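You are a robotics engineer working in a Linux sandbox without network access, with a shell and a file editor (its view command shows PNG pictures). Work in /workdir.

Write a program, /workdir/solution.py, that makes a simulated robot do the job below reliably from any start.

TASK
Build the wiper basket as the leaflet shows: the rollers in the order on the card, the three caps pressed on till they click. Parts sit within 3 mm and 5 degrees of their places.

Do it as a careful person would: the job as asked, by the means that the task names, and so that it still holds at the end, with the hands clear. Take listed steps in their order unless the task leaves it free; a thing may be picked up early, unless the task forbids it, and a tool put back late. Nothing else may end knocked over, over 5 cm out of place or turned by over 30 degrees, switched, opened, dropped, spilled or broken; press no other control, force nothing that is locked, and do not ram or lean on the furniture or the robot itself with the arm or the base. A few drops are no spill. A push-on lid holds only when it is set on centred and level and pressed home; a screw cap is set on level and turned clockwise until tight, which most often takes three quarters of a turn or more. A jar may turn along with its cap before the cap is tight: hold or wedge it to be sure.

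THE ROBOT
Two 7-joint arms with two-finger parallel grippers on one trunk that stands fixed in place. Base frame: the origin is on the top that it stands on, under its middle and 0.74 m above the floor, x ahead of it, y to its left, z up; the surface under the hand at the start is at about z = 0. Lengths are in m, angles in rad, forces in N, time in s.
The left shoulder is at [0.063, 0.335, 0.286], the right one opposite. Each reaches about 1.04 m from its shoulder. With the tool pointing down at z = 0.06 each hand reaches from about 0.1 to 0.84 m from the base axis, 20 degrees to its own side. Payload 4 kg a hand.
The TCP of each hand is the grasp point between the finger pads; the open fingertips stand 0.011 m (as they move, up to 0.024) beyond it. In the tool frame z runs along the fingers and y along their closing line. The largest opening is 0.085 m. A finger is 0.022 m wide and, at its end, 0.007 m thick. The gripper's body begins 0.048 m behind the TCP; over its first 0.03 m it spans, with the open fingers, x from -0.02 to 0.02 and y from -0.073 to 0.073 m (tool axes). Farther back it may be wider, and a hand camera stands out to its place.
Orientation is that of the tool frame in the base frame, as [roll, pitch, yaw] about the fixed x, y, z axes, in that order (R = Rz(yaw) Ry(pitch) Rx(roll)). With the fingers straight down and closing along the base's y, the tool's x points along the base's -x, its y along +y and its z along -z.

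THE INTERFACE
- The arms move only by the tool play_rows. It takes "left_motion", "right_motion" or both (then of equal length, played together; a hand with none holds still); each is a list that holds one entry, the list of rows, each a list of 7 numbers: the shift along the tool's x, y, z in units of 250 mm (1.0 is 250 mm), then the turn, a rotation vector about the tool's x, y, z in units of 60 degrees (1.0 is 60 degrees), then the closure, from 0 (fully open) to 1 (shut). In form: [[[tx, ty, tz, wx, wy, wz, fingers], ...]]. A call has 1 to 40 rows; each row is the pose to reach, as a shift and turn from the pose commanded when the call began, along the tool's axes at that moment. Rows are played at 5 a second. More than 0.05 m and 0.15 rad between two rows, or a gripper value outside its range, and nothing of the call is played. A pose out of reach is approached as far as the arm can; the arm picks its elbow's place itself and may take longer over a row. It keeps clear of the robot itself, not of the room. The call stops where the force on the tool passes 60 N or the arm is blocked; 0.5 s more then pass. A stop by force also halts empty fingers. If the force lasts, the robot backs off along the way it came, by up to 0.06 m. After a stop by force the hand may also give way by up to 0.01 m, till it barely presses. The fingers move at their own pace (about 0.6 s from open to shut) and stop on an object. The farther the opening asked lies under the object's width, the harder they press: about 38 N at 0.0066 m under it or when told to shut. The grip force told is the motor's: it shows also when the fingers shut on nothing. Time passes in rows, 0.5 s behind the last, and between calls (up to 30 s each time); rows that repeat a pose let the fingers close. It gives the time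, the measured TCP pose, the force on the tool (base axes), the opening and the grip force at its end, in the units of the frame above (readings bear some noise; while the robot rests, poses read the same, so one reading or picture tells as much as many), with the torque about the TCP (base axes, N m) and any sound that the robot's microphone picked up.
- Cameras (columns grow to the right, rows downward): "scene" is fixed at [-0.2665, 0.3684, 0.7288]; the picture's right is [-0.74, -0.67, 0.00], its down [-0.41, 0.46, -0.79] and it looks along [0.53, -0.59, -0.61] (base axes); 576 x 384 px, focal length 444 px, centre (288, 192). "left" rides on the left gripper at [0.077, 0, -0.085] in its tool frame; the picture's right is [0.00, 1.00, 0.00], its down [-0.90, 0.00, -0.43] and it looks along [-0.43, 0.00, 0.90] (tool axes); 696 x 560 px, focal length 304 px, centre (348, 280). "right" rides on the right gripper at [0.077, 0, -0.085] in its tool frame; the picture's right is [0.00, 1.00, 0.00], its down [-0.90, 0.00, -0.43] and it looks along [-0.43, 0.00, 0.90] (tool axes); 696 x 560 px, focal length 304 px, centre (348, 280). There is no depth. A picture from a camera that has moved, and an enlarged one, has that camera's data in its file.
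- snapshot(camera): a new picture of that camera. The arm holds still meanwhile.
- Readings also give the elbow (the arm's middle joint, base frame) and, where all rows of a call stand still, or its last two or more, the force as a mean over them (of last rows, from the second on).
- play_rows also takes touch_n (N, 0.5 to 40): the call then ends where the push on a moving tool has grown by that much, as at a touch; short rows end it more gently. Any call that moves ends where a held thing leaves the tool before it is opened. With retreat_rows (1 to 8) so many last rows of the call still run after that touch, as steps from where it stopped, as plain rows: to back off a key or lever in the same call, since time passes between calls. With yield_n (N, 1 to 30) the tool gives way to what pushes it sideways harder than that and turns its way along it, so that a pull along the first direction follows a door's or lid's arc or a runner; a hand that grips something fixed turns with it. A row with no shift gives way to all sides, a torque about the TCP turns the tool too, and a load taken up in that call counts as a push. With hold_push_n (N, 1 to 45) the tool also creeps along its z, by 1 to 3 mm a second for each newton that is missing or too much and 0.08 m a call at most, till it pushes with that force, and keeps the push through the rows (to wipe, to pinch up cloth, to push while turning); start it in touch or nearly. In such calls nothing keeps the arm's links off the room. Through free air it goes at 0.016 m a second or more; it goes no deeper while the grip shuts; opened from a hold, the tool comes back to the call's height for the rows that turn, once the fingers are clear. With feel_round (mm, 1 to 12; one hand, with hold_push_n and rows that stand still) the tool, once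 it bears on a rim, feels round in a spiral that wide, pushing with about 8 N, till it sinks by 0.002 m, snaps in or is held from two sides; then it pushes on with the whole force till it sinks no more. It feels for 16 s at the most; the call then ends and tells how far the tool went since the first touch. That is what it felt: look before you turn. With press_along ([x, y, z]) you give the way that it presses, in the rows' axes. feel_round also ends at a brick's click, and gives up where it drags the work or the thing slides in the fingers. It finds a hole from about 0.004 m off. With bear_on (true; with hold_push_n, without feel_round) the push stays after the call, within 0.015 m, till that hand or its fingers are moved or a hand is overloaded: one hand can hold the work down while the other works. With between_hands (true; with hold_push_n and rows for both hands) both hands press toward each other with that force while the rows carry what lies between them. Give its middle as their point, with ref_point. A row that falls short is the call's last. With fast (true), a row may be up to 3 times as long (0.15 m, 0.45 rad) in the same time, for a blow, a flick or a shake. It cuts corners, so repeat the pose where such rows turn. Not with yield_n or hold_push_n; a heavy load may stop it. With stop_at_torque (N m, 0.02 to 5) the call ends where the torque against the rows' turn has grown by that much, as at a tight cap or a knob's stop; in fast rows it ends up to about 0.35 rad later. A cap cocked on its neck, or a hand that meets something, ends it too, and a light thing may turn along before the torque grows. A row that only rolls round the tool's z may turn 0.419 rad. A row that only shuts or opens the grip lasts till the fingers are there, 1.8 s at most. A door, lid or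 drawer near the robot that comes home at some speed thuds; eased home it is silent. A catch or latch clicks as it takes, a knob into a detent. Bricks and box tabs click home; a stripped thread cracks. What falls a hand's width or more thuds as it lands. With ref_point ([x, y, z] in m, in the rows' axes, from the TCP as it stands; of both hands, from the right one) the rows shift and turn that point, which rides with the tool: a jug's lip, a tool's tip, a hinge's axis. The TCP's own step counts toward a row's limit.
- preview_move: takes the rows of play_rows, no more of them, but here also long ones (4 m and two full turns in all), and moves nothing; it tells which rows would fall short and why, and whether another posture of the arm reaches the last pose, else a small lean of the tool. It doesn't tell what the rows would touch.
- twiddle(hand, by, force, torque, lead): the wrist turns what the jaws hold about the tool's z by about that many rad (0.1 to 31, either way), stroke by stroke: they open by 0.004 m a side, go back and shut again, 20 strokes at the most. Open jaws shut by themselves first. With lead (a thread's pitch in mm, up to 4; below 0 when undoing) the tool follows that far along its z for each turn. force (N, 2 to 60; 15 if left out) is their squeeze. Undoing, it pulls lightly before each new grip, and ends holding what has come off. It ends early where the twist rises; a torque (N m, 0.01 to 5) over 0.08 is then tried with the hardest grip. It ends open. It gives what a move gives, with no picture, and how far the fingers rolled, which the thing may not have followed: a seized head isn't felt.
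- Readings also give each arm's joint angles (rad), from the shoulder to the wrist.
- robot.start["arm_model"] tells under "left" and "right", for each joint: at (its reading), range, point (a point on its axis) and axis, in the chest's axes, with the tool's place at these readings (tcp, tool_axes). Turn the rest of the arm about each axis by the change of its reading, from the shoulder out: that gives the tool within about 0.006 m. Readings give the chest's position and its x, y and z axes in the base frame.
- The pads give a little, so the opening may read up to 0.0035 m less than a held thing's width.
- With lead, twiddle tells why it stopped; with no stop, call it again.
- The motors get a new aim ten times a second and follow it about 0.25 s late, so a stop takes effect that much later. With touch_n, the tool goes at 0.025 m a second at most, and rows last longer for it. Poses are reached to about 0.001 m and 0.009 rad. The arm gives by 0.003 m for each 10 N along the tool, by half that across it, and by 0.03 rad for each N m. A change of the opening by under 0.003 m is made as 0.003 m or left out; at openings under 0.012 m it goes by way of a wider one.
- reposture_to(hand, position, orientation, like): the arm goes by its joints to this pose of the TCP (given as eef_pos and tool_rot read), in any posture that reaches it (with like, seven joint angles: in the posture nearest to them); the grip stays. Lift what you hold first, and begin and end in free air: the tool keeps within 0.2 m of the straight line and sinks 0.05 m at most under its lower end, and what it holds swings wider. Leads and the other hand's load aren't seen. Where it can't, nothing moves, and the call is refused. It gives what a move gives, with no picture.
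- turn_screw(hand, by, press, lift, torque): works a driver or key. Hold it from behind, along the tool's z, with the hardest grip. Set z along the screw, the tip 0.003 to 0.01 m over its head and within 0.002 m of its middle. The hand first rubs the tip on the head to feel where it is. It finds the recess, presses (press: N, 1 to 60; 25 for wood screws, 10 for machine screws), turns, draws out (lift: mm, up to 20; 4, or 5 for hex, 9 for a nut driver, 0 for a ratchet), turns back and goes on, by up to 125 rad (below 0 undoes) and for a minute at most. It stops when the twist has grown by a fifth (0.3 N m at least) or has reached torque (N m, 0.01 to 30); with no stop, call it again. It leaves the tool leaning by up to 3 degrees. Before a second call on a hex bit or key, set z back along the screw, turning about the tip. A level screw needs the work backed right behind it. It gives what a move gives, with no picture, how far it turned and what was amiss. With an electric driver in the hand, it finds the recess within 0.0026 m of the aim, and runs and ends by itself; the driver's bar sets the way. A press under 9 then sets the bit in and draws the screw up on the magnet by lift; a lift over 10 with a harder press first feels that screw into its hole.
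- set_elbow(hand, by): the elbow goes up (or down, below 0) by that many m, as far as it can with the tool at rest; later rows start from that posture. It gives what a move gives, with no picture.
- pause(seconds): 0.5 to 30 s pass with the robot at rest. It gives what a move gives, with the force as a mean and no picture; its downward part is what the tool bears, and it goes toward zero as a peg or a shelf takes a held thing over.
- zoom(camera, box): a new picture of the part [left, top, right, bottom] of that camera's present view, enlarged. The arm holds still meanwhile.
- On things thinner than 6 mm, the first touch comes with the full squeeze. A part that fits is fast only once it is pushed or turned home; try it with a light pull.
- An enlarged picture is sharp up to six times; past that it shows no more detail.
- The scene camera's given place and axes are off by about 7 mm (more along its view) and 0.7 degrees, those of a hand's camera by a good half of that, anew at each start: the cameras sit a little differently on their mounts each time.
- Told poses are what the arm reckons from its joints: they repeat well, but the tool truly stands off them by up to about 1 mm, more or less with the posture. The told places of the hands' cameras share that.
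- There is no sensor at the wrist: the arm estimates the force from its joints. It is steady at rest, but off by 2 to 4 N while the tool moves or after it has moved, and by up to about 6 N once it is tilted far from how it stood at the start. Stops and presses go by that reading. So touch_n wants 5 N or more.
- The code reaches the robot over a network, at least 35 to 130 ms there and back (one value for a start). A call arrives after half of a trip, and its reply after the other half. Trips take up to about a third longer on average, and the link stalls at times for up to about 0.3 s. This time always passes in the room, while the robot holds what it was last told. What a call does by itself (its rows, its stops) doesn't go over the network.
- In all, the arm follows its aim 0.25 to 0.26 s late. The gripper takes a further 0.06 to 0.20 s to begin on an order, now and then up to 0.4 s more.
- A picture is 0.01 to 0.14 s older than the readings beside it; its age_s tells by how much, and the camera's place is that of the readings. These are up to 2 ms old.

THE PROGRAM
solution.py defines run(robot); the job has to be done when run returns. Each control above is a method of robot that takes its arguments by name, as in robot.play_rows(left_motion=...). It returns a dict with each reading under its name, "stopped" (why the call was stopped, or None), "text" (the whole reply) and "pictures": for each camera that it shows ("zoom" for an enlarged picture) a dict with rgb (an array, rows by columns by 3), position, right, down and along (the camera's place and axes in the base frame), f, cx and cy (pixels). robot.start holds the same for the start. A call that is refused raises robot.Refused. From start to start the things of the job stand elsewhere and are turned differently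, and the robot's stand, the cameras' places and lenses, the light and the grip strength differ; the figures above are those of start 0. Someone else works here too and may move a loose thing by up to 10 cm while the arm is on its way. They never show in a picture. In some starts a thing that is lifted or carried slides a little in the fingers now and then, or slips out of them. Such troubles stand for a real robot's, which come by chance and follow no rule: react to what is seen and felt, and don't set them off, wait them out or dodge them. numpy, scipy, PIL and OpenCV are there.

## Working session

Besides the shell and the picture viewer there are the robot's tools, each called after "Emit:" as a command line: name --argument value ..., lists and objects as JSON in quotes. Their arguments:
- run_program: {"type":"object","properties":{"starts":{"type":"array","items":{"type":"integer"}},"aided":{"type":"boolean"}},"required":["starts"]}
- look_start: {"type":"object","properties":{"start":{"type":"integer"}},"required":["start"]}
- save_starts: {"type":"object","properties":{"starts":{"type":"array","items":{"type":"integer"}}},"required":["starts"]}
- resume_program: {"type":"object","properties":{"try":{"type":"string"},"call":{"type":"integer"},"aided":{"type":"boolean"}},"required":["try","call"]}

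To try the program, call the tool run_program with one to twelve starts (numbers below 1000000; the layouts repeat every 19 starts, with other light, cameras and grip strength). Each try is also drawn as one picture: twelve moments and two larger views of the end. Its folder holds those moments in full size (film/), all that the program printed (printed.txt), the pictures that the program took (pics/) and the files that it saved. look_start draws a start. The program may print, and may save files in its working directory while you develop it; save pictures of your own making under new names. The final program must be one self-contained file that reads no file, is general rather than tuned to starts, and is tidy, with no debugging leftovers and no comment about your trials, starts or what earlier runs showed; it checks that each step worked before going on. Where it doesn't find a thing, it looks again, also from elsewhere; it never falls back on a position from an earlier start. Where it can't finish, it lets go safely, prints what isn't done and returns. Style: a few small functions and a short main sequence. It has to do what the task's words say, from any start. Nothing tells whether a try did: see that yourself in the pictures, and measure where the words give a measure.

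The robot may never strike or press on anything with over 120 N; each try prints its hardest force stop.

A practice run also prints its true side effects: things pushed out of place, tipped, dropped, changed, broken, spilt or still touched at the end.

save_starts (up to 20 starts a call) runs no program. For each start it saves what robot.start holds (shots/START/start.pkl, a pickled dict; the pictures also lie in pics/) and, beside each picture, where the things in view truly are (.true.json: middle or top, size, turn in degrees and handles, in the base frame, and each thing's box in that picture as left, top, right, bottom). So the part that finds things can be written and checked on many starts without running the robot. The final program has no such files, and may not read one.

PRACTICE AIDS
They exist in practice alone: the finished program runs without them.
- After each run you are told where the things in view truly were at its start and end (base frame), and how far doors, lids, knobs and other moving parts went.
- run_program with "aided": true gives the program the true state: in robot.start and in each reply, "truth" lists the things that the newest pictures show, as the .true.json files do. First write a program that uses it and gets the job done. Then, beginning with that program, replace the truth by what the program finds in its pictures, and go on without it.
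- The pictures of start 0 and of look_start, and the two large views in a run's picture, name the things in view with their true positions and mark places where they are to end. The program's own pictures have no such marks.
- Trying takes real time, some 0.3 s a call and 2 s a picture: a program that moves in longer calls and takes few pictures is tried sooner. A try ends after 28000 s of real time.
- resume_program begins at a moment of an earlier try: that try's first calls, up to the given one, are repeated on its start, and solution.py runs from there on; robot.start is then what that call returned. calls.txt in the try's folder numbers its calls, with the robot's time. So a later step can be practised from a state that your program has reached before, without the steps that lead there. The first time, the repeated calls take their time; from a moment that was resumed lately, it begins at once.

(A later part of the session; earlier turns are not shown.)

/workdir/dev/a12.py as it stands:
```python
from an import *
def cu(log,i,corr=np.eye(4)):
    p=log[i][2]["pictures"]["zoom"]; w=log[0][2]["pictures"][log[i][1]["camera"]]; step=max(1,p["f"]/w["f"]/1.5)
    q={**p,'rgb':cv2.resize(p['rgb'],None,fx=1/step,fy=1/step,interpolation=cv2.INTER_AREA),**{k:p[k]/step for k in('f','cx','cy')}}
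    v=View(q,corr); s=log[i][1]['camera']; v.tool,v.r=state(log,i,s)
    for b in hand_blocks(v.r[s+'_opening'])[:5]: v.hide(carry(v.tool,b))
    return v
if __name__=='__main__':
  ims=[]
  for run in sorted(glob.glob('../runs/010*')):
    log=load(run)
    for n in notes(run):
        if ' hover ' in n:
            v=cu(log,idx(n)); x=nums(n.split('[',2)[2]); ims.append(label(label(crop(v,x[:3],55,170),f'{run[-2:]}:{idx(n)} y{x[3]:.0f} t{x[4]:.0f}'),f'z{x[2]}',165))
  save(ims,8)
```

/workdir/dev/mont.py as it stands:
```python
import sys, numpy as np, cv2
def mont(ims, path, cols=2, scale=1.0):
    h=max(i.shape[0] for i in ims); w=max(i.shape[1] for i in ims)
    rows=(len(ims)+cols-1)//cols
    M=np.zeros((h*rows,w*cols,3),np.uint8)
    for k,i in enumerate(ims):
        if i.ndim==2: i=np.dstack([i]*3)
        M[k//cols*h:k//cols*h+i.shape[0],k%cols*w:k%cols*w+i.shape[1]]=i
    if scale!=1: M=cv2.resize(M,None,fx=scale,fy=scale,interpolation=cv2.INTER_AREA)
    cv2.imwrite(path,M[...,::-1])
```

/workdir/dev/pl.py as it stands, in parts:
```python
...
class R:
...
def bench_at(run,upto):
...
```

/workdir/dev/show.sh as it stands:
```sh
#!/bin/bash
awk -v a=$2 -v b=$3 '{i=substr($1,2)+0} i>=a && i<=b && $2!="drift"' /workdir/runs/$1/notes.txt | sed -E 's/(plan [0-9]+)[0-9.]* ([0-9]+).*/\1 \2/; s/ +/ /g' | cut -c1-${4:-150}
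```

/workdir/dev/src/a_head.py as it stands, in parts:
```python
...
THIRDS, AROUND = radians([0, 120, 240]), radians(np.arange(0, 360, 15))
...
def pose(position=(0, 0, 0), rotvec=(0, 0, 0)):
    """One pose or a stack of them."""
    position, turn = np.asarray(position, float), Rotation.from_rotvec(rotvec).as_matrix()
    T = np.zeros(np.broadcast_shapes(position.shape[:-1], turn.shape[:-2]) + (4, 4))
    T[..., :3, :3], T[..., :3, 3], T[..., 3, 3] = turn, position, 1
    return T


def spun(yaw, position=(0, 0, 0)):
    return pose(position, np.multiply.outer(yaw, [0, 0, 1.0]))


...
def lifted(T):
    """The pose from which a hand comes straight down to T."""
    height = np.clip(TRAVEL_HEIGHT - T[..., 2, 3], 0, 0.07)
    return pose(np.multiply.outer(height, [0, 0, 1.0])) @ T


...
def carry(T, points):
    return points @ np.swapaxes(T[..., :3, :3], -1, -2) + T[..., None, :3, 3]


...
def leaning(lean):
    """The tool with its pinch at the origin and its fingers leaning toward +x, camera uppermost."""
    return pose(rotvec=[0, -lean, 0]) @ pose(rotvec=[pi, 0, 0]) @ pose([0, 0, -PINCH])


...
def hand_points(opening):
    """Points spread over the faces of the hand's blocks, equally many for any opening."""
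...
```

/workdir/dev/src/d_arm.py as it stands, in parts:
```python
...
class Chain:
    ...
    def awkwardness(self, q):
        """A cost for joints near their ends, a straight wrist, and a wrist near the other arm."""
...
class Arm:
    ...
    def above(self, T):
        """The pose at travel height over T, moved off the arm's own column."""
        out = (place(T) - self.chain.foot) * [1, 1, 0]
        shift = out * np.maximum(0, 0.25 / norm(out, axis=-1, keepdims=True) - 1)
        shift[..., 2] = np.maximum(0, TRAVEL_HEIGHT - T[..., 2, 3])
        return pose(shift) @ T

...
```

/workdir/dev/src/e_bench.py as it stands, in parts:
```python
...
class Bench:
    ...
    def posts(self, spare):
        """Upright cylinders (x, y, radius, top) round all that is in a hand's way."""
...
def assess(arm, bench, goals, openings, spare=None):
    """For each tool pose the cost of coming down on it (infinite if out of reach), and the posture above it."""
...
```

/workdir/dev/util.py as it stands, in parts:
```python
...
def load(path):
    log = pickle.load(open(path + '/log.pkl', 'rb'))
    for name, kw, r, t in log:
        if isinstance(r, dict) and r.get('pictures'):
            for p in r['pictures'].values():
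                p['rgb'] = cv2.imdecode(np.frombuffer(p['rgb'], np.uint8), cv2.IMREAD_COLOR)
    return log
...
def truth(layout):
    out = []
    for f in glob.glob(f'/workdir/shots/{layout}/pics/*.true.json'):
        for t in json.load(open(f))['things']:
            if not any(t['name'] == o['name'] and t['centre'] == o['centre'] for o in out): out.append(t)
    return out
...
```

Emit:
run_program --starts '[84,177,114,168,106,176,161,124,112,174,105,120]'

```text
start 84: the program ran to its end; ended at 803 s after 408 calls; force stops 0; side effects: none; picture: runs/016_start84/film.png
truly, at the start (base frame, m): short black roller middle [0.236, 0.28, 0.014], turned -92.0 degrees; long white roller middle [0.143, 0.75, 0.024], turned -69.0 degrees; long white roller middle [0.159, 0.696, 0.024], turned -69.0 degrees; short black roller middle [0.23, 0.224, 0.014], turned -92.0 degrees; long white roller middle [0.184, 0.643, 0.024], turned -69.0 degrees; short black roller middle [0.232, 0.165, 0.014], turned -92.0 degrees; long white roller middle [0.194, 0.768, 0.024], turned -69.0 degrees; short black roller middle [0.29, 0.277, 0.014], turned -92.0 degrees; short black roller middle [0.291, 0.218, 0.014], turned -92.0 degrees; long white roller middle [0.218, 0.715, 0.024], turned -69.0 degrees; long white roller middle [0.236, 0.662, 0.024], turned -69.0 degrees; short black roller middle [0.287, 0.162, 0.014], turned -92.0 degrees; middle ring middle [0.393, 0.701, 0.015], turned -96.0 degrees; drive spider middle [0.409, 0.313, 0.014], turned -87.0 degrees; blue retaining cap middle [0.385, 0.078, 0.009], turned -139.0 degrees; blue retaining cap middle [0.072, 0.174, 0.009], turned 139.0 degrees
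truly, at the end (base frame, m): long white roller middle [0.287, 0.44, 0.126], turned -129.0 degrees; long white roller middle [0.355, 0.48, 0.106], turned -113.0 degrees; short black roller middle [0.288, 0.441, 0.096], turned -35.0 degrees; long white roller middle [0.287, 0.44, 0.04], turned -84.0 degrees; short black roller middle [0.356, 0.48, 0.136], turned -61.0 degrees; short black roller middle [0.287, 0.441, 0.07], turned -137.0 degrees; long white roller middle [0.287, 0.518, 0.106], turned -68.0 degrees; short black roller middle [0.288, 0.518, 0.136], turned -45.0 degrees; middle ring middle [0.31, 0.48, 0.083], turned 150.0 degrees; drive spider middle [0.322, 0.48, 0.16], turned -90.0 degrees; blue retaining cap middle [0.287, 0.441, 0.162], turned -140.0 degrees; blue retaining cap middle [0.355, 0.48, 0.162], turned -85.0 degrees; blue retaining cap middle [0.287, 0.519, 0.162], turned -61.0 degrees; roller tray middle [0.189, 0.706, 0.006], turned -69.0 degrees
done True injected 0 set down 0 troubles 3 real 2735 in calls 2588 pics 89

start 177: the program ran to its end; ended at 998 s after 472 calls; force stops 0; side effects: none; picture: runs/016_start177/film.png
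truly, at the start (base frame, m): short black roller middle [0.117, 0.151, 0.014], turned -50.0 degrees; long white roller middle [0.235, 0.5, 0.024], turned -93.0 degrees; long white roller middle [0.229, 0.444, 0.024], turned -93.0 degrees; short black roller middle [0.149, 0.105, 0.014], turned -50.0 degrees; long white roller middle [0.23, 0.385, 0.024], turned -93.0 degrees; short black roller middle [0.19, 0.063, 0.014], turned -50.0 degrees; long white roller middle [0.289, 0.496, 0.024], turned -93.0 degrees; short black roller middle [0.159, 0.185, 0.014], turned -50.0 degrees; short black roller middle [0.199, 0.142, 0.014], turned -50.0 degrees; long white roller middle [0.29, 0.437, 0.024], turned -93.0 degrees; long white roller middle [0.284, 0.382, 0.024], turned -93.0 degrees; short black roller middle [0.233, 0.097, 0.014], turned -50.0 degrees; middle ring middle [0.417, 0.43, 0.015], turned -104.0 degrees; drive spider middle [0.369, -0.006, 0.014], turned -77.0 degrees; blue retaining cap middle [0.455, 0.244, 0.009], turned -109.0 degrees; blue retaining cap middle [0.275, -0.191, 0.009], turned -143.0 degrees
truly, at the end (base frame, m): short black roller middle [0.405, 0.23, 0.136], turned 69.0 degrees; long white roller middle [0.405, 0.23, 0.106], turned -107.0 degrees; long white roller middle [0.337, 0.269, 0.06], turned -123.0 degrees; short black roller middle [0.338, 0.191, 0.07], turned -101.0 degrees; long white roller middle [0.227, 0.352, 0.022], turned -54.0 degrees; short black roller middle [0.338, 0.269, 0.136], turned -79.0 degrees; long white roller middle [0.337, 0.269, 0.106], turned -93.0 degrees; short black roller middle [0.338, 0.191, 0.096], turned -154.0 degrees; short black roller middle [0.338, 0.269, 0.03], turned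 81.0 degrees; long white roller middle [0.338, 0.191, 0.04], turned 177.0 degrees; long white roller middle [0.406, 0.23, 0.04], turned -139.0 degrees; short black roller middle [0.405, 0.23, 0.07], turned 24.0 degrees; middle ring middle [0.36, 0.23, 0.083], turned 150.0 degrees; drive spider middle [0.369, -0.006, 0.014], turned -77.0 degrees; blue retaining cap middle [0.455, 0.244, 0.009], turned -109.0 degrees; blue retaining cap middle [0.275, -0.191, 0.009], turned -143.0 degrees
Not done: no further white roller is to be found. Only the first 12 of the 17 parts are on the base.
done False injected 0 set down 0 troubles 12 real 2801 in calls 2519 pics 138

start 114: the program ran to its end; ended at 640 s after 364 calls; force stops 0; side effects: none; picture: runs/016_start114/film.png
truly, at the start (base frame, m): short black roller middle [0.177, -0.286, 0.014], turned -90.0 degrees; long white roller middle [0.236, 0.189, 0.024], turned -121.0 degrees; long white roller middle [0.203, 0.143, 0.024], turned -121.0 degrees; short black roller middle [0.173, -0.342, 0.014], turned -90.0 degrees; long white roller middle [0.177, 0.091, 0.024], turned -121.0 degrees; short black roller middle [0.177, -0.401, 0.014], turned -90.0 degrees; long white roller middle [0.281, 0.16, 0.024], turned -121.0 degrees; short black roller middle [0.231, -0.287, 0.014], turned -90.0 degrees; short black roller middle [0.235, -0.346, 0.014], turned -90.0 degrees; long white roller middle [0.254, 0.108, 0.024], turned -121.0 degrees; long white roller middle [0.223, 0.062, 0.024], turned -121.0 degrees; short black roller middle [0.232, -0.401, 0.014], turned -90.0 degrees; middle ring middle [0.41, 0.065, 0.015], turned -90.0 degrees; drive spider middle [0.406, -0.201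, 0.014], turned 1.0 degrees; blue retaining cap middle [0.186, -0.21, 0.009], turned -67.0 degrees; blue retaining cap middle [0.401, -0.501, 0.009], turned 0.0 degrees
truly, at the end (base frame, m): long white roller middle [0.288, -0.159, 0.126], turned -121.0 degrees; long white roller middle [0.354, -0.12, 0.106], turned -135.0 degrees; short black roller middle [0.288, -0.158, 0.096], turned -78.0 degrees; long white roller middle [0.287, -0.081, 0.06], turned 30.0 degrees; short black roller middle [0.355, -0.12, 0.136], turned -45.0 degrees; long white roller middle [0.288, -0.081, 0.106], turned 14.0 degrees; short black roller middle [0.287, -0.081, 0.03], turned -27.0 degrees; short black roller middle [0.287, -0.159, 0.07], turned -150.0 degrees; long white roller middle [0.287, -0.159, 0.04], turned -136.0 degrees; long white roller middle [0.356, -0.12, 0.04], turned -151.0 degrees; short black roller middle [0.288, -0.081, 0.136], turned -60.0 degrees; middle ring middle [0.31, -0.121, 0.083], turned 150.0 degrees; drive spider middle [0.304, -0.11, 0.16], turned 30.0 degrees; blue retaining cap middle [0.287, -0.081, 0.162], turned -37.0 degrees; blue retaining cap middle [0.287, -0.159, 0.162], turned -15.0 degrees; blue retaining cap middle [0.355, -0.12, 0.162], turned 1.0 degrees
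done True injected 0 set down 0 troubles 0 real 2197 in calls 2100 pics 68

start 168: the program ran to its end; ended at 721 s after 379 calls; force stops 0; side effects: none; picture: runs/016_start168/film.png
truly, at the start (base frame, m): short black roller middle [0.177, 0.195, 0.014], turned -90.0 degrees; long white roller middle [0.265, 0.606, 0.024], turned -107.0 degrees; long white roller middle [0.245, 0.553, 0.024], turned -107.0 degrees; short black roller middle [0.173, 0.139, 0.014], turned -90.0 degrees; long white roller middle [0.231, 0.496, 0.024], turned -107.0 degrees; short black roller middle [0.176, 0.08, 0.014], turned -90.0 degrees; long white roller middle [0.316, 0.589, 0.024], turned -107.0 degrees; short black roller middle [0.231, 0.193, 0.014], turned -90.0 degrees; short black roller middle [0.234, 0.135, 0.014], turned -90.0 degrees; long white roller middle [0.303, 0.532, 0.024], turned -107.0 degrees; long white roller middle [0.283, 0.479, 0.024], turned -107.0 degrees; short black roller middle [0.23, 0.079, 0.014], turned -90.0 degrees; middle ring middle [0.448, 0.544, 0.015], turned -102.0 degrees; drive spider middle [0.445, 0.184, 0.014], turned -71.0 degrees; blue retaining cap middle [0.382, 0.02, 0.009], turned 119.0 degrees; blue retaining cap middle [0.305, 0.043, 0.009], turned -123.0 degrees
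truly, at the end (base frame, m): long white roller middle [0.405, 0.329, 0.106], turned -167.0 degrees; long white roller middle [0.337, 0.369, 0.06], turned -136.0 degrees; short black roller middle [0.338, 0.291, 0.096], turned -90.0 degrees; short black roller middle [0.405, 0.33, 0.136], turned -90.0 degrees; long white roller middle [0.338, 0.369, 0.106], turned -17.0 degrees; short black roller middle [0.337, 0.369, 0.03], turned -64.0 degrees; short black roller middle [0.338, 0.291, 0.07], turned -106.0 degrees; long white roller middle [0.338, 0.291, 0.126], turned 149.0 degrees; long white roller middle [0.406, 0.33, 0.04], turned -136.0 degrees; short black roller middle [0.338, 0.369, 0.136], turned -60.0 degrees; middle ring middle [0.36, 0.33, 0.083], turned 150.0 degrees; drive spider middle [0.355, 0.34, 0.16], turned 30.0 degrees; blue retaining cap middle [0.405, 0.33, 0.162], turned 150.0 degrees; blue retaining cap middle [0.337, 0.369, 0.162], turned -78.0 degrees; blue retaining cap middle [0.337, 0.291, 0.162], turned 134.0 degrees
done True injected 0 set down 0 troubles 1 real 2328 in calls 2222 pics 71

start 106: the program ran to its end; ended at 678 s after 381 calls; force stops 0; side effects: none; picture: runs/016_start106/film.png
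truly, at the start (base frame, m): short black roller middle [0.239, 0.308, 0.014], turned -92.0 degrees; long white roller middle [0.188, 0.739, 0.024], turned -76.0 degrees; long white roller middle [0.197, 0.683, 0.024], turned -76.0 degrees; short black roller middle [0.232, 0.252, 0.014], turned -92.0 degrees; long white roller middle [0.215, 0.627, 0.024], turned -76.0 degrees; short black roller middle [0.234, 0.193, 0.014], turned -92.0 degrees; long white roller middle [0.24, 0.75, 0.024], turned -76.0 degrees; short black roller middle [0.293, 0.304, 0.014], turned -92.0 degrees; short black roller middle [0.294, 0.245, 0.014], turned -92.0 degrees; long white roller middle [0.258, 0.694, 0.024], turned -76.0 degrees; long white roller middle [0.268, 0.639, 0.024], turned -76.0 degrees; short black roller middle [0.288, 0.19, 0.014], turned -92.0 degrees; middle ring middle [0.402, 0.66, 0.015], turned -95.0 degrees; drive spider middle [0.407, 0.284, 0.014], turned -81.0 degrees; blue retaining cap middle [0.069, 0.409, 0.009], turned -34.0 degrees; blue retaining cap middle [0.436, 0.447, 0.009], turned 38.0 degrees
truly, at the end (base frame, m): long white roller middle [0.288, 0.441, 0.126], turned -118.0 degrees; long white roller middle [0.356, 0.48, 0.106], turned -138.0 degrees; short black roller middle [0.288, 0.441, 0.096], turned -47.0 degrees; long white roller middle [0.288, 0.441, 0.04], turned -91.0 degrees; short black roller middle [0.355, 0.479, 0.136], turned -60.0 degrees; long white roller middle [0.288, 0.519, 0.106], turned -107.0 degrees; short black roller middle [0.287, 0.519, 0.03], turned -51.0 degrees; long white roller middle [0.287, 0.52, 0.06], turned 15.0 degrees; long white roller middle [0.355, 0.48, 0.04], turned -107.0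 degrees; short black roller middle [0.287, 0.518, 0.136], turned -32.0 degrees; middle ring middle [0.31, 0.48, 0.083], turned 150.0 degrees; drive spider middle [0.321, 0.48, 0.16], turned -90.0 degrees; blue retaining cap middle [0.355, 0.48, 0.162], turned -109.0 degrees; blue retaining cap middle [0.287, 0.441, 0.162], turned 34.0 degrees; blue retaining cap middle [0.287, 0.519, 0.162], turned 68.0 degrees; roller tray middle [0.227, 0.689, 0.006], turned -76.0 degrees
done True injected 0 set down 0 troubles 0 real 2173 in calls 2056 pics 78

start 176: the program ran to its end; ended at 763 s after 411 calls; force stops 0; side effects: none; picture: runs/016_start176/film.png
truly, at the start (base frame, m): short black roller middle [0.168, 0.078, 0.014], turned -85.0 degrees; long white roller middle [0.277, 0.56, 0.024], turned -98.0 degrees; long white roller middle [0.265, 0.505, 0.024], turned -98.0 degrees; short black roller middle [0.168, 0.022, 0.014], turned -85.0 degrees; long white roller middle [0.261, 0.446, 0.024], turned -98.0 degrees; short black roller middle [0.177, -0.037, 0.014], turned -85.0 degrees; long white roller middle [0.33, 0.551, 0.024], turned -98.0 degrees; short black roller middle [0.222, 0.081, 0.014], turned -85.0 degrees; short black roller middle [0.23, 0.023, 0.014], turned -85.0 degrees; long white roller middle [0.326, 0.493, 0.024], turned -98.0 degrees; long white roller middle [0.315, 0.438, 0.024], turned -98.0 degrees; short black roller middle [0.232, -0.033, 0.014], turned -85.0 degrees; middle ring middle [0.45, 0.446, 0.015], turned -86.0 degrees; drive spider middle [0.385, -0.006, 0.014], turned -75.0 degrees; blue retaining cap middle [0.431, -0.108, 0.009], turned 89.0 degrees; blue retaining cap middle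 [0.468, -0.078, 0.009], turned -94.0 degrees
truly, at the end (base frame, m): long white roller middle [0.337, 0.191, 0.126], turned -127.0 degrees; short black roller middle [0.338, 0.269, 0.03], turned -61.0 degrees; long white roller middle [0.337, 0.269, 0.06], turned -38.0 degrees; long white roller middle [0.406, 0.23, 0.04], turned -127.0 degrees; middle ring middle [0.36, 0.23, 0.083], turned 150.0 degrees; drive spider middle [0.372, 0.23, 0.16], turned -90.0 degrees; blue retaining cap middle [0.405, 0.23, 0.162], turned 149.0 degrees; blue retaining cap middle [0.337, 0.269, 0.162], turned -21.0 degrees; blue retaining cap middle [0.337, 0.191, 0.162], turned 53.0 degrees
done True injected 0 set down 0 troubles 4 real 2407 in calls 2285 pics 84

start 161: the program ran to its end; ended at 722 s after 395 calls; force stops 0; side effects: none; picture: runs/016_start161/film.png
truly, at the start (base frame, m): short black roller middle [0.25, -0.19, 0.014], turned -116.0 degrees; long white roller middle [0.198, 0.135, 0.024], turned -111.0 degrees; long white roller middle [0.173, 0.084, 0.024], turned -111.0 degrees; short black roller middle [0.222, -0.239, 0.014], turned -116.0 degrees; long white roller middle [0.156, 0.028, 0.024], turned -111.0 degrees; short black roller middle [0.2, -0.293, 0.014], turned -116.0 degrees; long white roller middle [0.248, 0.114, 0.024], turned -111.0 degrees; short black roller middle [0.298, -0.215, 0.014], turned -116.0 degrees; short black roller middle [0.276, -0.269, 0.014], turned -116.0 degrees; long white roller middle [0.23, 0.058, 0.024], turned -111.0 degrees; long white roller middle [0.206, 0.007, 0.024], turned -111.0 degrees; short black roller middle [0.249, -0.318, 0.014], turned -116.0 degrees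; middle ring middle [0.429, 0.133, 0.015], turned -54.0 degrees; drive spider middle [0.424, -0.246, 0.014], turned 78.0 degrees; blue retaining cap middle [0.314, -0.486, 0.009], turned -140.0 degrees; blue retaining cap middle [0.427, -0.437, 0.009], turned 140.0 degrees
truly, at the end (base frame, m): short black roller middle [0.405, -0.07, 0.07], turned -142.0 degrees; long white roller middle [0.406, -0.07, 0.106], turned -155.0 degrees; long white roller middle [0.338, -0.031, 0.106], turned -6.0 degrees; short black roller middle [0.338, -0.109, 0.096], turned 93.0 degrees; long white roller middle [0.338, -0.109, 0.126], turned -171.0 degrees; short black roller middle [0.406, -0.07, 0.136], turned -131.0 degrees; long white roller middle [0.337, -0.031, 0.06], turned 5.0 degrees; short black roller middle [0.338, -0.031, 0.03], turned -8.0 degrees; short black roller middle [0.338, -0.11, 0.07], turned -131.0 degrees; long white roller middle [0.406, -0.07, 0.04], turned -171.0 degrees; long white roller middle [0.337, -0.11, 0.04], turned -157.0 degrees; short black roller middle [0.337, -0.031, 0.136], turned -115.0 degrees; middle ring middle [0.36, -0.07, 0.083], turned -90.0 degrees; drive spider middle [0.355, -0.08, 0.16], turned 150.0 degrees; blue retaining cap middle [0.337, -0.109, 0.162], turned -109.0 degrees; blue retaining cap middle [0.405, -0.07, 0.162], turned -160.0 degrees
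done True injected 0 set down 0 troubles 2 real 2508 in calls 2403 pics 77

start 124: the program ran to its end; ended at 928 s after 442 calls; force stops 0; side effects: none; picture: runs/016_start124/film.png
truly, at the start (base frame, m): short black roller middle [0.219, 0.268, 0.014], turned -92.0 degrees; long white roller middle [0.133, 0.756, 0.024], turned -66.0 degrees; long white roller middle [0.152, 0.703, 0.024], turned -66.0 degrees; short black roller middle [0.213, 0.212, 0.014], turned -92.0 degrees; long white roller middle [0.179, 0.651, 0.024], turned -66.0 degrees; short black roller middle [0.215, 0.153, 0.014], turned -92.0 degrees; long white roller middle [0.183, 0.777, 0.024], turned -66.0 degrees; short black roller middle [0.273, 0.265, 0.014], turned -92.0 degrees; short black roller middle [0.275, 0.206, 0.014], turned -92.0 degrees; long white roller middle [0.21, 0.725, 0.024], turned -66.0 degrees; long white roller middle [0.229, 0.673, 0.024], turned -66.0 degrees; short black roller middle [0.27, 0.15, 0.014], turned -92.0 degrees; middle ring middle [0.389, 0.646, 0.015], turned -99.0 degrees; drive spider middle [0.127, 0.45, 0.014], turned 83.0 degrees; blue retaining cap middle [0.454, 0.094, 0.009], turned 81.0 degrees; blue retaining cap middle [0.347, 0.334, 0.009], turned 24.0 degrees
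truly, at the end (base frame, m): short black roller middle [0.356, 0.48, 0.07], turned -62.0 degrees; long white roller middle [0.287, 0.442, 0.126], turned -125.0 degrees; long white roller middle [0.288, 0.519, 0.106], turned -81.0 degrees; short black roller middle [0.287, 0.441, 0.096], turned -46.0 degrees; long white roller middle [0.288, 0.441, 0.04], turned -81.0 degrees; short black roller middle [0.355, 0.48, 0.136], turned -47.0 degrees; long white roller middle [0.355, 0.48, 0.106], turned 175.0 degrees; short black roller middle [0.287, 0.52, 0.03], turned -47.0 degrees; long white roller middle [0.287, 0.519, 0.06], turned 10.0 degrees; long white roller middle [0.356, 0.48, 0.04], turned -81.0 degrees; short black roller middle [0.287, 0.519, 0.136], turned -15.0 degrees; middle ring middle [0.31, 0.48, 0.083], turned 150.0 degrees; drive spider middle [0.304, 0.49, 0.16], turned 30.0 degrees; blue retaining cap middle [0.355, 0.48, 0.162], turned -53.0 degrees; blue retaining cap middle [0.287, 0.519, 0.162], turned 10.0 degrees; roller tray middle [0.181, 0.714, 0.006], turned -66.0 degrees
Not done: no further cap is to be found. Only the first 16 of the 17 parts are on the base.
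done False injected 0 set down 0 troubles 4 real 2726 in calls 2505 pics 107

start 112: the program ran to its end; ended at 631 s after 364 calls; force stops 0; side effects: none; picture: runs/016_start112/film.png
truly, at the start (base frame, m): short black roller middle [0.281, 0.263, 0.014], turned -90.0 degrees; long white roller middle [0.276, 0.747, 0.024], turned -90.0 degrees; long white roller middle [0.272, 0.691, 0.024], turned -90.0 degrees; short black roller middle [0.277, 0.207, 0.014], turned -90.0 degrees; long white roller middle [0.276, 0.632, 0.024], turned -90.0 degrees; short black roller middle [0.281, 0.148, 0.014], turned -90.0 degrees; long white roller middle [0.33, 0.746, 0.024], turned -90.0 degrees; short black roller middle [0.335, 0.262, 0.014], turned -90.0 degrees; short black roller middle [0.339, 0.203, 0.014], turned -90.0 degrees; long white roller middle [0.334, 0.688, 0.024], turned -90.0 degrees; long white roller middle [0.331, 0.632, 0.024], turned -90.0 degrees; short black roller middle [0.335, 0.147, 0.014], turned -90.0 degrees; middle ring middle [0.452, 0.664, 0.015], turned -99.0 degrees; drive spider middle [0.455, 0.254, 0.014], turned -91.0 degrees; blue retaining cap middle [0.439, 0.161, 0.009], turned 121.0 degrees; blue retaining cap middle [0.138, 0.158, 0.009], turned -68.0 degrees
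truly, at the end (base frame, m): short black roller middle [0.405, 0.431, 0.07], turned -44.0 degrees; long white roller middle [0.338, 0.391, 0.126], turned -134.0 degrees; long white roller middle [0.337, 0.469, 0.106], turned -165.0 degrees; short black roller middle [0.338, 0.391, 0.096], turned -45.0 degrees; long white roller middle [0.338, 0.391, 0.04], turned -89.0 degrees; short black roller middle [0.406, 0.43, 0.136], turned -60.0 degrees; long white roller middle [0.405, 0.43, 0.106], turned -178.0 degrees; short black roller middle [0.337, 0.469, 0.03], turned -71.0 degrees; short black roller middle [0.337, 0.392, 0.07], turned -135.0 degrees; long white roller middle [0.337, 0.469, 0.06], turned 31.0 degrees; long white roller middle [0.406, 0.43, 0.04], turned -103.0 degrees; short black roller middle [0.338, 0.469, 0.136], turned -74.0 degrees; middle ring middle [0.36, 0.43, 0.083], turned 150.0 degrees; drive spider middle [0.372, 0.43, 0.16], turned -90.0 degrees; blue retaining cap middle [0.405, 0.43, 0.162], turned 148.0 degrees; blue retaining cap middle [0.337, 0.391, 0.162], turned -103.0 degrees
done True injected 0 set down 0 troubles 0 real 2068 in calls 1978 pics 68

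start 174: the program ran to its end; ended at 689 s after 380 calls; force stops 0; side effects: none; picture: runs/016_start174/film.png
truly, at the start (base frame, m): short black roller middle [0.237, -0.305, 0.014], turned -90.0 degrees; long white roller middle [0.154, 0.162, 0.024], turned -85.0 degrees; long white roller middle [0.155, 0.106, 0.024], turned -85.0 degrees; short black roller middle [0.233, -0.361, 0.014], turned -90.0 degrees; long white roller middle [0.164, 0.048, 0.024], turned -85.0 degrees; short black roller middle [0.237, -0.42, 0.014], turned -90.0 degrees; long white roller middle [0.208, 0.165, 0.024], turned -85.0 degrees; short black roller middle [0.291, -0.306, 0.014], turned -90.0 degrees; short black roller middle [0.294, -0.365, 0.014], turned -90.0 degrees; long white roller middle [0.217, 0.107, 0.024], turned -85.0 degrees; long white roller middle [0.218, 0.051, 0.024], turned -85.0 degrees; short black roller middle [0.291, -0.421, 0.014], turned -90.0 degrees; middle ring middle [0.381, 0.062, 0.015], turned -59.0 degrees; drive spider middle [0.411, -0.293, 0.014], turned -82.0 degrees; blue retaining cap middle [0.166, -0.135, 0.009], turned -79.0 degrees; blue retaining cap middle [0.44, -0.205, 0.009], turned 59.0 degrees
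truly, at the end (base frame, m): long white roller middle [0.288, -0.159, 0.126], turned -130.0 degrees; long white roller middle [0.288, -0.081, 0.106], turned 66.0 degrees; short black roller middle [0.288, -0.158, 0.096], turned -49.0 degrees; long white roller middle [0.287, -0.159, 0.04], turned -84.0 degrees; short black roller middle [0.355, -0.12, 0.136], turned -59.0 degrees; long white roller middle [0.355, -0.12, 0.106], turned -129.0 degrees; short black roller middle [0.287, -0.08, 0.03], turned -61.0 degrees; long white roller middle [0.287, -0.081, 0.06], turned 11.0 degrees; short black roller middle [0.288, -0.081, 0.136], turned -62.0 degrees; middle ring middle [0.31, -0.12, 0.083], turned 150.0 degrees; drive spider middle [0.321, -0.12, 0.16], turned -90.0 degrees; blue retaining cap middle [0.287, -0.081, 0.162], turned -50.0 degrees; blue retaining cap middle [0.355, -0.12, 0.162], turned 133.0 degrees; blue retaining cap middle [0.287, -0.159, 0.162], turned -121.0 degrees; steel drip cup middle [0.2, -0.635, 0.031], turned -90.0 degrees; purple drop counter middle [0.26, -0.635, 0.028], turned -90.0 degrees
done True injected 0 set down 0 troubles 1 real 2257 in calls 2155 pics 72

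start 105: the program ran to its end; ended at 901 s after 445 calls; force stops 0; side effects: none; picture: runs/016_start105/film.png
truly, at the start (base frame, m): short black roller middle [0.219, 0.268, 0.014], turned -92.0 degrees; long white roller middle [0.133, 0.756, 0.024], turned -66.0 degrees; long white roller middle [0.152, 0.703, 0.024], turned -66.0 degrees; short black roller middle [0.213, 0.212, 0.014], turned -92.0 degrees; long white roller middle [0.179, 0.651, 0.024], turned -66.0 degrees; short black roller middle [0.215, 0.153, 0.014], turned -92.0 degrees; long white roller middle [0.183, 0.777, 0.024], turned -66.0 degrees; short black roller middle [0.273, 0.265, 0.014], turned -92.0 degrees; short black roller middle [0.275, 0.206, 0.014], turned -92.0 degrees; long white roller middle [0.21, 0.725, 0.024], turned -66.0 degrees; long white roller middle [0.229, 0.673, 0.024], turned -66.0 degrees; short black roller middle [0.27, 0.15, 0.014], turned -92.0 degrees; middle ring middle [0.389, 0.646, 0.015], turned -99.0 degrees; drive spider middle [0.127, 0.45, 0.014], turned 83.0 degrees; blue retaining cap middle [0.454, 0.094, 0.009], turned 81.0 degrees; blue retaining cap middle [0.347, 0.334, 0.009], turned 24.0 degrees
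truly, at the end (base frame, m): short black roller middle [0.355, 0.48, 0.07], turned -67.0 degrees; long white roller middle [0.287, 0.441, 0.126], turned -126.0 degrees; long white roller middle [0.288, 0.519, 0.106], turned -82.0 degrees; short black roller middle [0.287, 0.442, 0.096], turned -46.0 degrees; long white roller middle [0.288, 0.441, 0.04], turned -82.0 degrees; short black roller middle [0.355, 0.48, 0.136], turned -47.0 degrees; long white roller middle [0.355, 0.48, 0.106], turned -180.0 degrees; short black roller middle [0.287, 0.519, 0.03], turned -53.0 degrees; long white roller middle [0.287, 0.519, 0.06], turned 10.0 degrees; long white roller middle [0.356, 0.48, 0.04], turned -91.0 degrees; short black roller middle [0.288, 0.519, 0.136], turned -16.0 degrees; middle ring middle [0.31, 0.48, 0.083], turned 150.0 degrees; drive spider middle [0.304, 0.489, 0.16], turned 30.0 degrees; blue retaining cap middle [0.355, 0.48, 0.162], turned 51.0 degrees; blue retaining cap middle [0.287, 0.519, 0.162], turned 10.0 degrees; roller tray middle [0.181, 0.714, 0.006], turned -66.0 degrees
Not done: no further cap is to be found. Only the first 16 of the 17 parts are on the base.
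done False injected 0 set down 0 troubles 5 real 2791 in calls 2586 pics 111

start 120: the program ran to its end; ended at 691 s after 381 calls; force stops 0; side effects: none; picture: runs/016_start120/film.png
truly, at the start (base frame, m): short black roller middle [0.117, 0.151, 0.014], turned -50.0 degrees; long white roller middle [0.235, 0.5, 0.024], turned -93.0 degrees; long white roller middle [0.229, 0.444, 0.024], turned -93.0 degrees; short black roller middle [0.149, 0.105, 0.014], turned -50.0 degrees; long white roller middle [0.23, 0.385, 0.024], turned -93.0 degrees; short black roller middle [0.19, 0.063, 0.014], turned -50.0 degrees; long white roller middle [0.289, 0.496, 0.024], turned -93.0 degrees; short black roller middle [0.159, 0.185, 0.014], turned -50.0 degrees; short black roller middle [0.199, 0.142, 0.014], turned -50.0 degrees; long white roller middle [0.29, 0.437, 0.024], turned -93.0 degrees; long white roller middle [0.284, 0.382, 0.024], turned -93.0 degrees; short black roller middle [0.233, 0.097, 0.014], turned -50.0 degrees; middle ring middle [0.417, 0.43, 0.015], turned -104.0 degrees; drive spider middle [0.369, -0.006, 0.014], turned -77.0 degrees; blue retaining cap middle [0.455, 0.244, 0.009], turned -109.0 degrees; blue retaining cap middle [0.275, -0.191, 0.009], turned -143.0 degrees
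truly, at the end (base frame, m): short black roller middle [0.338, 0.268, 0.136], turned 84.0 degrees; long white roller middle [0.338, 0.191, 0.126], turned 147.0 degrees; long white roller middle [0.337, 0.269, 0.106], turned -94.0 degrees; short black roller middle [0.338, 0.19, 0.096], turned -96.0 degrees; long white roller middle [0.338, 0.191, 0.04], turned -151.0 degrees; long white roller middle [0.337, 0.269, 0.06], turned -18.0 degrees; middle ring middle [0.36, 0.23, 0.083], turned 150.0 degrees; drive spider middle [0.371, 0.23, 0.16], turned -90.0 degrees; blue retaining cap middle [0.337, 0.269, 0.162], turned -19.0 degrees; blue retaining cap middle [0.337, 0.191, 0.162], turned -114.0 degrees; blue retaining cap middle [0.405, 0.23, 0.162], turned 64.0 degrees
done True injected 0 set down 0 troubles 1 real 2252 in calls 2151 pics 72
```

```bash
cd /workdir/dev; for s in 84 177 168 176 161 124 174 105 120; do echo == $s; grep -E "TROUBLE|EVENT.*(left the|thud|stopped)" ../runs/016_start$s/notes.txt | cut -c1-110; done; grep -E " loose " ../runs/016_start124/notes.txt | sed -n '3p;$p' | cut -c1-400; python3 - <<'E'
from util import *
for t in truth(10):
    if 'cap' in t['name']: print(t['name'],t['centre'])
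E
```

```text
== 84
[176] TROUBLE the white roller is not where it was
[182] TROUBLE the white roller is not where it was
[188] TROUBLE the white roller is not where it was
[266]   EVENT play_rows 563.8  stopped in row 1 (left hand): it sank and bears again, or is held from two side
[339]   EVENT play_rows 694.4  stopped in row 1 (left hand): it sank and bears again, or is held from two side
[340]   EVENT play_rows 695.7 snap stopped in row 1 (left hand): the force on the tool changed by as much as w
== 177
[83]   EVENT play_rows 180.4  stopped in row 4 (left hand): the held thing left the tool; the commanded pose i
[83] TROUBLE the part slipped from the fingers
[144] TROUBLE the black roller is not where it was
[154] TROUBLE the black roller is not where it was
[236] TROUBLE the black roller is not where it was
[287] TROUBLE the black roller is not where it was
[323] TROUBLE the fingers missed the fallen white roller
[336] TROUBLE the fingers missed the fallen white roller
[349] TROUBLE the fingers missed the fallen white roller
[423] TROUBLE the fallen white roller is not where it was
[439] TROUBLE the fingers missed the fallen white roller
[452] TROUBLE the fingers missed the fallen white roller
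[465] TROUBLE the fingers missed the fallen white roller
== 168
[97] TROUBLE the white roller is not where it was
[336]   EVENT play_rows 648.6  stopped in row 1 (left hand): it sank and bears again, or is held from two side
[366]   EVENT play_rows 702.3  stopped in row 1 (left hand): it sank and bears again, or is held from two side
== 176
[231] TROUBLE the fingers missed the black roller
[240] TROUBLE the black roller is not where it was
[249] TROUBLE the black roller is not where it was
[275] TROUBLE the black roller is not where it was
[347]   EVENT play_rows 664.5  stopped in row 1 (left hand): it sank and bears again, or is held from two side
[348]   EVENT play_rows 665.7 snap stopped in row 1 (left hand): the force on the tool changed by as much as w
[372]   EVENT play_rows 701.5  stopped in row 1 (left hand): it sank and bears again, or is held from two side
[373]   EVENT play_rows 702.7 snap stopped in row 1 (left hand): the force on the tool changed by as much as w
== 161
[69] TROUBLE the fingers missed the white roller
[180] TROUBLE the white roller is not where it was
[259]   EVENT play_rows 511.8  stopped in row 1 (right hand): it sank and bears again, or is held from two sid
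[328]   EVENT play_rows 614.0  stopped in row 1 (right hand): it sank and bears again, or is held from two sid
[381]   EVENT play_rows 701.2  stopped in row 1 (right hand): it sank and bears again, or is held from two sid
== 124
[299]   EVENT play_rows 543.7  stopped in row 1 (left hand): it sank and bears again, or is held from two side
[300]   EVENT play_rows 544.8 snap stopped in row 1 (left hand): the force on the tool changed by as much as w
[316] TROUBLE out of reach
[335]   EVENT play_rows 614.1  stopped in row 1 (left hand): it sank and bears again, or is held from two side
[336]   EVENT play_rows 615.3 snap stopped in row 1 (left hand): the force on the tool changed by as much as w
[362] TROUBLE out of reach
[367] TROUBLE out of reach
[439] TROUBLE out of reach
== 174
[325] TROUBLE the fingers missed the cap
[343]   EVENT play_rows 619.0 snap stopped in row 1 (right hand): the force on the tool changed by as much as 
[369]   EVENT play_rows 670.6 snap stopped in row 1 (right hand): the force on the tool changed by as much as 
== 105
[154]   EVENT play_rows 312.8  stopped in row 4 (left hand): the held thing left the tool; the commanded pose 
[154] TROUBLE the part slipped from the fingers
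[312]   EVENT play_rows 568.3  stopped in row 1 (left hand): it sank and bears again, or is held from two side
[313]   EVENT play_rows 569.4 snap stopped in row 1 (left hand): the force on the tool changed by as much as w
[328] TROUBLE out of reach
[345]   EVENT play_rows 631.3  stopped in row 1 (left hand): it sank and bears again, or is held from two side
[346]   EVENT play_rows 632.5 snap stopped in row 1 (left hand): the force on the tool changed by as much as w
[365] TROUBLE out of reach
[370] TROUBLE out of reach
[442] TROUBLE out of reach
== 120
[202] TROUBLE the black roller is not where it was
[318]   EVENT play_rows 601.6  stopped in row 1 (left hand): it sank and bears again, or is held from two side
[370]   EVENT play_rows 673.0 snap stopped in row 1 (left hand): the force on the tool changed by as much as w
[33] loose wr(182,778)0.75 wr(229,673)0.76 wr(210,726)0.74 wr(133,757)0.68 wr(179,651)0.59 wr(152,704)0.61 mr(389,647)0.86 s(138,449)0.75 br(275,206)0.75 br(213,211)0.74 br(273,265)0.71 br(215,153)0.71 br(270,150)0.75 c(347,335)0.74 br(219,269)0.74 c(454,96)0.75 c(56,258)0.65
[439] loose 
blue retaining cap [0.454, 0.094, 0.009]
blue retaining cap [0.347, 0.334, 0.009]
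```

View /workdir/runs/016_start124/film.png

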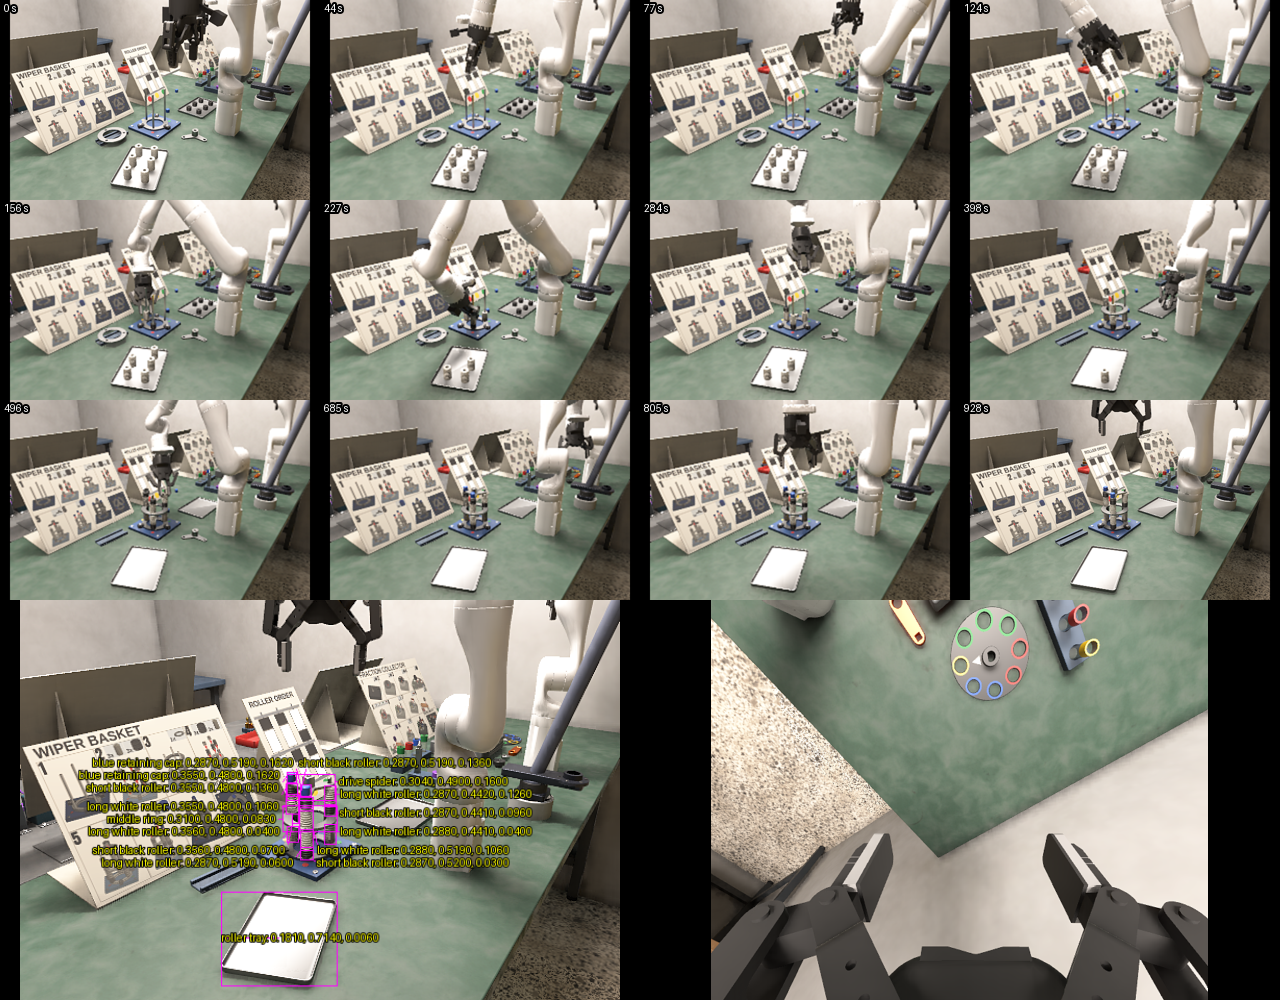

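```bash
cd /workdir/dev; ./show.sh 016_start124 313 318; ./show.sh 016_start124 360 368; for r in 008_start48 009_start67 010_start67 011_start86; do echo == $r; grep -nE "DONE|TROUBLE" ../runs/$r/notes.txt | cut -c1-100 | tail -5; grep -B3 -A3 -E "confirm cap False \[ ?0.0[5-9]" ../runs/$r/notes.txt | cut -c1-150 | head -12; done; ./show.sh 016_start177 78 90 200;  ./show.sh 016_start177 310 352 170
```

```text
[316] plan 189 3
[316] plan 190 4
[316] plan 190 5
[316] TROUBLE out of reach
[316] plan 184 9
[316] plan 184 10
[316] plan 184 11
[316] plan 184 8
[316] loose c(454,96)0.75
[316] plan 8 21
[362] plan 189 4
[362] plan 189 3
[362] plan 190 5
[362] TROUBLE out of reach
[362] plan 184 9
[362] plan 184 10
[362] plan 184 11
[362] plan 184 8
[362] loose 
[362] plan 0 14
[365] loose c(55,258)0.66
[365] plan 51 8
[367] plan 191 4
[367] plan 191 3
[367] plan 191 5
[367] TROUBLE out of reach
[367] plan 184 9
[367] plan 184 10
[367] plan 184 8
[367] plan 184 11
[367] loose 
[367] plan 1 4
== 008_start48
137:[200] TROUBLE the white roller is not where it was
141:[203] TROUBLE the white roller is not where it was
148:[210] TROUBLE the white roller is not where it was
155:[217] TROUBLE the white roller is not where it was
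159:[220] TROUBLE the white roller is not where it was
== 009_start67
== 010_start67
75:[112] TROUBLE the white roller is not where it was
[135] drift [-0.27  0.08 -0.41 -0.01  0.11 -0.02 -0.19]
[137] plan 89.4451 7 [ 1.1868  0.4779 -0.3965  1.6869 -0.0105  1.6844  2.8475]
[138] drift [-0.02  0.01 -0.04 -0.    0.01  0.   -0.02]
[140] confirm cap False [0.0567 0.2581 0.    ] 0.0 0.7097
[142] confirm cap True [0.0569 0.2579 0.    ] 0.0 0.6131
[145] gripped 0.0175 [-0.5  0.1 -0.9]
[145] zoomheld
== 011_start86
273:[463] TROUBLE the cap is not where it was
283:[478] TROUBLE the cap is not where it was
293:[493] TROUBLE the cap is not where it was
303:[508] TROUBLE the cap is not where it was
313:[523] TROUBLE the cap is not where it was
[354] loose c(58,257)0.71 c(454,94)0.74 c(93,265)0.56
[354] plan 7.2896 8 [ 0.7437  0.5017 -0.4853  1.6708  0.092   1.7131  2.9107]
[355] drift [-0.08  0.03 -0.13 -0.    0.03  0.01 -0.07]
[357] confirm cap False [0.0929 0.2637 0.    ] 0.0 0.5588
[359] confirm cap True [0.0947 0.2637 0.    ] 0.0 0.2903
[359] TROUBLE the cap is not where it was
[360] plan 1.3837 19 [ 1.0961 -0.2989 -0.0097  2.109  -0.0538  1.1097  0.222 ]
--
[365] loose c(454,94)0.74 c(56,257)0.74 c(93,263)0.63
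[365] plan 11.0317 8 [ 0.7507  0.5009 -0.4819  1.671   0.0881  1.7121  2.9082]
[367] drift [ 0.24 -0.04  0.36  0.01 -0.09 -0.01  0.16]
[370] confirm cap False [0.0934 0.2635 0.    ] 0.0 0.5679
[78] confirm white roller False [0.2298 0.3838 0.004 ] 0.0 0.7573
[80] confirm white roller True [0.2297 0.3837 0.004 ] 0.0 0.5041
[82] gripped 0.0231 [1.6 0.1 1.6]
[83] EVENT play_rows 180.4 stopped in row 4 (left hand): the held thing left the tool; the commanded pose is now the measured o
[83] TROUBLE the part slipped from the fingers
[84] plan 0 9
[88] loose s(357,-9)0.77 br(189,61)0.66 br(231,95)0.60 c(454,243)0.74 br(149,105)0.55 br(115,150)0.51 c(272,-104)0.74 c(275,-191)0.72 br(158,183)0.60 mr(415,429)0.88 wr(289,495)0.79 wr(289,436)0.80 wr
[88] plan 7 12
[310] lowered [ 1.1 -0.3 0.1] -0.0 True
[312] plan 50 7
[318] confirm fallen white roller False [0.2261 0.3536 0.004 ] 1.3944 0.4354
[320] confirm fallen white roller True [0.2282 0.3532 0.004 ] 1.5075 0.3739
[322] gripped 0.0451 [0.1 0.6 2.5]
[323] TROUBLE the fingers missed the fallen white roller
[324] plan 0 10
[328] loose s(357,-9)0.77 c(454,243)0.74 c(272,-104)0.74 c(275,-191)0.72 fw(226,352)0.47
[328] plan 51 9
[331] confirm fallen white roller False [0.2263 0.3526 0.004 ] -1.7261 0.4218
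[333] confirm fallen white roller True [0.2289 0.3526 0.004 ] -1.5916 0.3696
[335] gripped 0.0451 [-0.6 1.3 0.3]
[336] TROUBLE the fingers missed the fallen white roller
[337] plan 0 10
[341] loose s(357,-9)0.77 c(454,243)0.74 c(272,-104)0.74 c(275,-191)0.72 fw(226,351)0.47
[341] plan 55 7
[344] confirm fallen white roller False [0.226 0.352 0.004] 1.4323 0.4101
[346] confirm fallen white roller True [0.2287 0.352 0.004 ] 1.5729 0.3787
[348] gripped 0.0451 [0.5 0.6 0.5]
[349] TROUBLE the fingers missed the fallen white roller
[350] plan 0 10
```

```bash
cd /workdir/dev; ./show.sh 016_start124 308 316 | head -8; cat > pl3.py <<'E'
from pl import *
log,b,arm=bench_at('../runs/016_start124',312)
for i in range(312,318):
    if log[i][0]=='preview_move': print(i,log[i][2]['text'][:900])
l2=load('../runs/010_start67')
for i in range(134,146):
    if l2[i][0]=='preview_move': print(i,l2[i][2]['text'][:500])
T=pose([.0567,.258,0]); P=hand_points(.029)
for lean in (31,40,50,58):
    goals=T@spun(AROUND,[0,0,.0185])@leaning(radians(lean)); c,Q=assess(arm,b,goals,.029,T)
    for k in np.argsort(c)[:5]:
        rooms=[]
        for G in ((arm.above(goals)[k]+lifted(goals[k]))/2,goals[k]):
            p=carry(G,P); x,y,z=p.T; R=np.array([np.maximum(np.hypot(x-a,y-bb)-r,z-t) for a,bb,r,t in b.posts(T)]); j,n=np.unravel_index(R.argmin(),R.shape); rooms.append('%.0f post%d z%.2f'%(1000*R.min(),j,z[n]))
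        print(lean,k,'cost %.0f'%c[k],'awk %.0f'%arm.chain.awkwardness(Q[k][None])[0],rooms)
E
python3 pl3.py; ls ../runs/010_start67/film | head -3
```

```text
[308] press 30 [0.7 0.4 0.3] [-0.8 -1. 16.4] snap
[310] plan 45 8
[316] plan 189 3
[316] plan 190 4
[316] plan 190 5
[316] TROUBLE out of reach
[316] plan 184 9
[316] plan 184 10
316 left hand would fall short: row 1, 2 (row 1: the arm would meet the robot's body; short by 0.003 m and 0.0 rad; another posture of the arm reaches the last pose)
137 left hand would fall short: row 1, 2 (row 1: the arm would meet the robot's body; short by 0.003 m and 0.0 rad; another posture of the arm reaches the last pose)
139 every row is in reach
31 0 cost inf awk 0 ['15 post0 z0.24', '-26 post1 z0.20']
31 1 cost inf awk 0 ['2 post0 z0.23', '-22 post1 z0.20']
31 2 cost inf awk 0 ['-11 post0 z0.48', '-12 post1 z0.20']
31 3 cost inf awk 0 ['-49 post0 z0.50', '-14 post1 z0.15']
31 4 cost inf awk 1 ['-87 post0 z0.43', '-49 post0 z0.30']
40 8 cost 44 awk 1 ['-2 post0 z0.22', '-2 post1 z0.02']
40 7 cost 190 awk 5 ['-37 post0 z0.42', '-15 post0 z0.29']
40 3 cost 190 awk 1 ['-46 post0 z0.42', '-3 post1 z0.02']
40 4 cost 191 awk 1 ['-89 post0 z0.35', '-57 post0 z0.28']
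40 5 cost 191 awk 5 ['-88 post0 z0.31', '-88 post0 z0.27']
50 9 cost 45 awk 1 ['9 post0 z0.21', '-4 post1 z0.02']
50 8 cost 146 awk 3 ['-6 post0 z0.21', '-2 post1 z0.02']
50 3 cost 189 awk 1 ['-43 post0 z0.36', '-3 post1 z0.02']
50 4 cost 190 awk 2 ['-88 post0 z0.31', '-57 post0 z0.28']
50 7 cost 195 awk 10 ['-35 post0 z0.34', '-15 post0 z0.27']
58 9 cost 44 awk 1 ['10 post0 z0.20', '-4 post1 z0.02']
58 10 cost 45 awk 1 ['28 post0 z0.23', '-3 post1 z0.02']
58 8 cost 149 awk 5 ['-7 post0 z0.20', '-2 post1 z0.02']
58 2 cost 157 awk 1 ['-14 post0 z0.20', '-4 post1 z0.02']
58 3 cost 188 awk 1 ['-42 post0 z0.31', '-3 post1 z0.02']
00_0s.png
01_17s.png
02_48s.png
```

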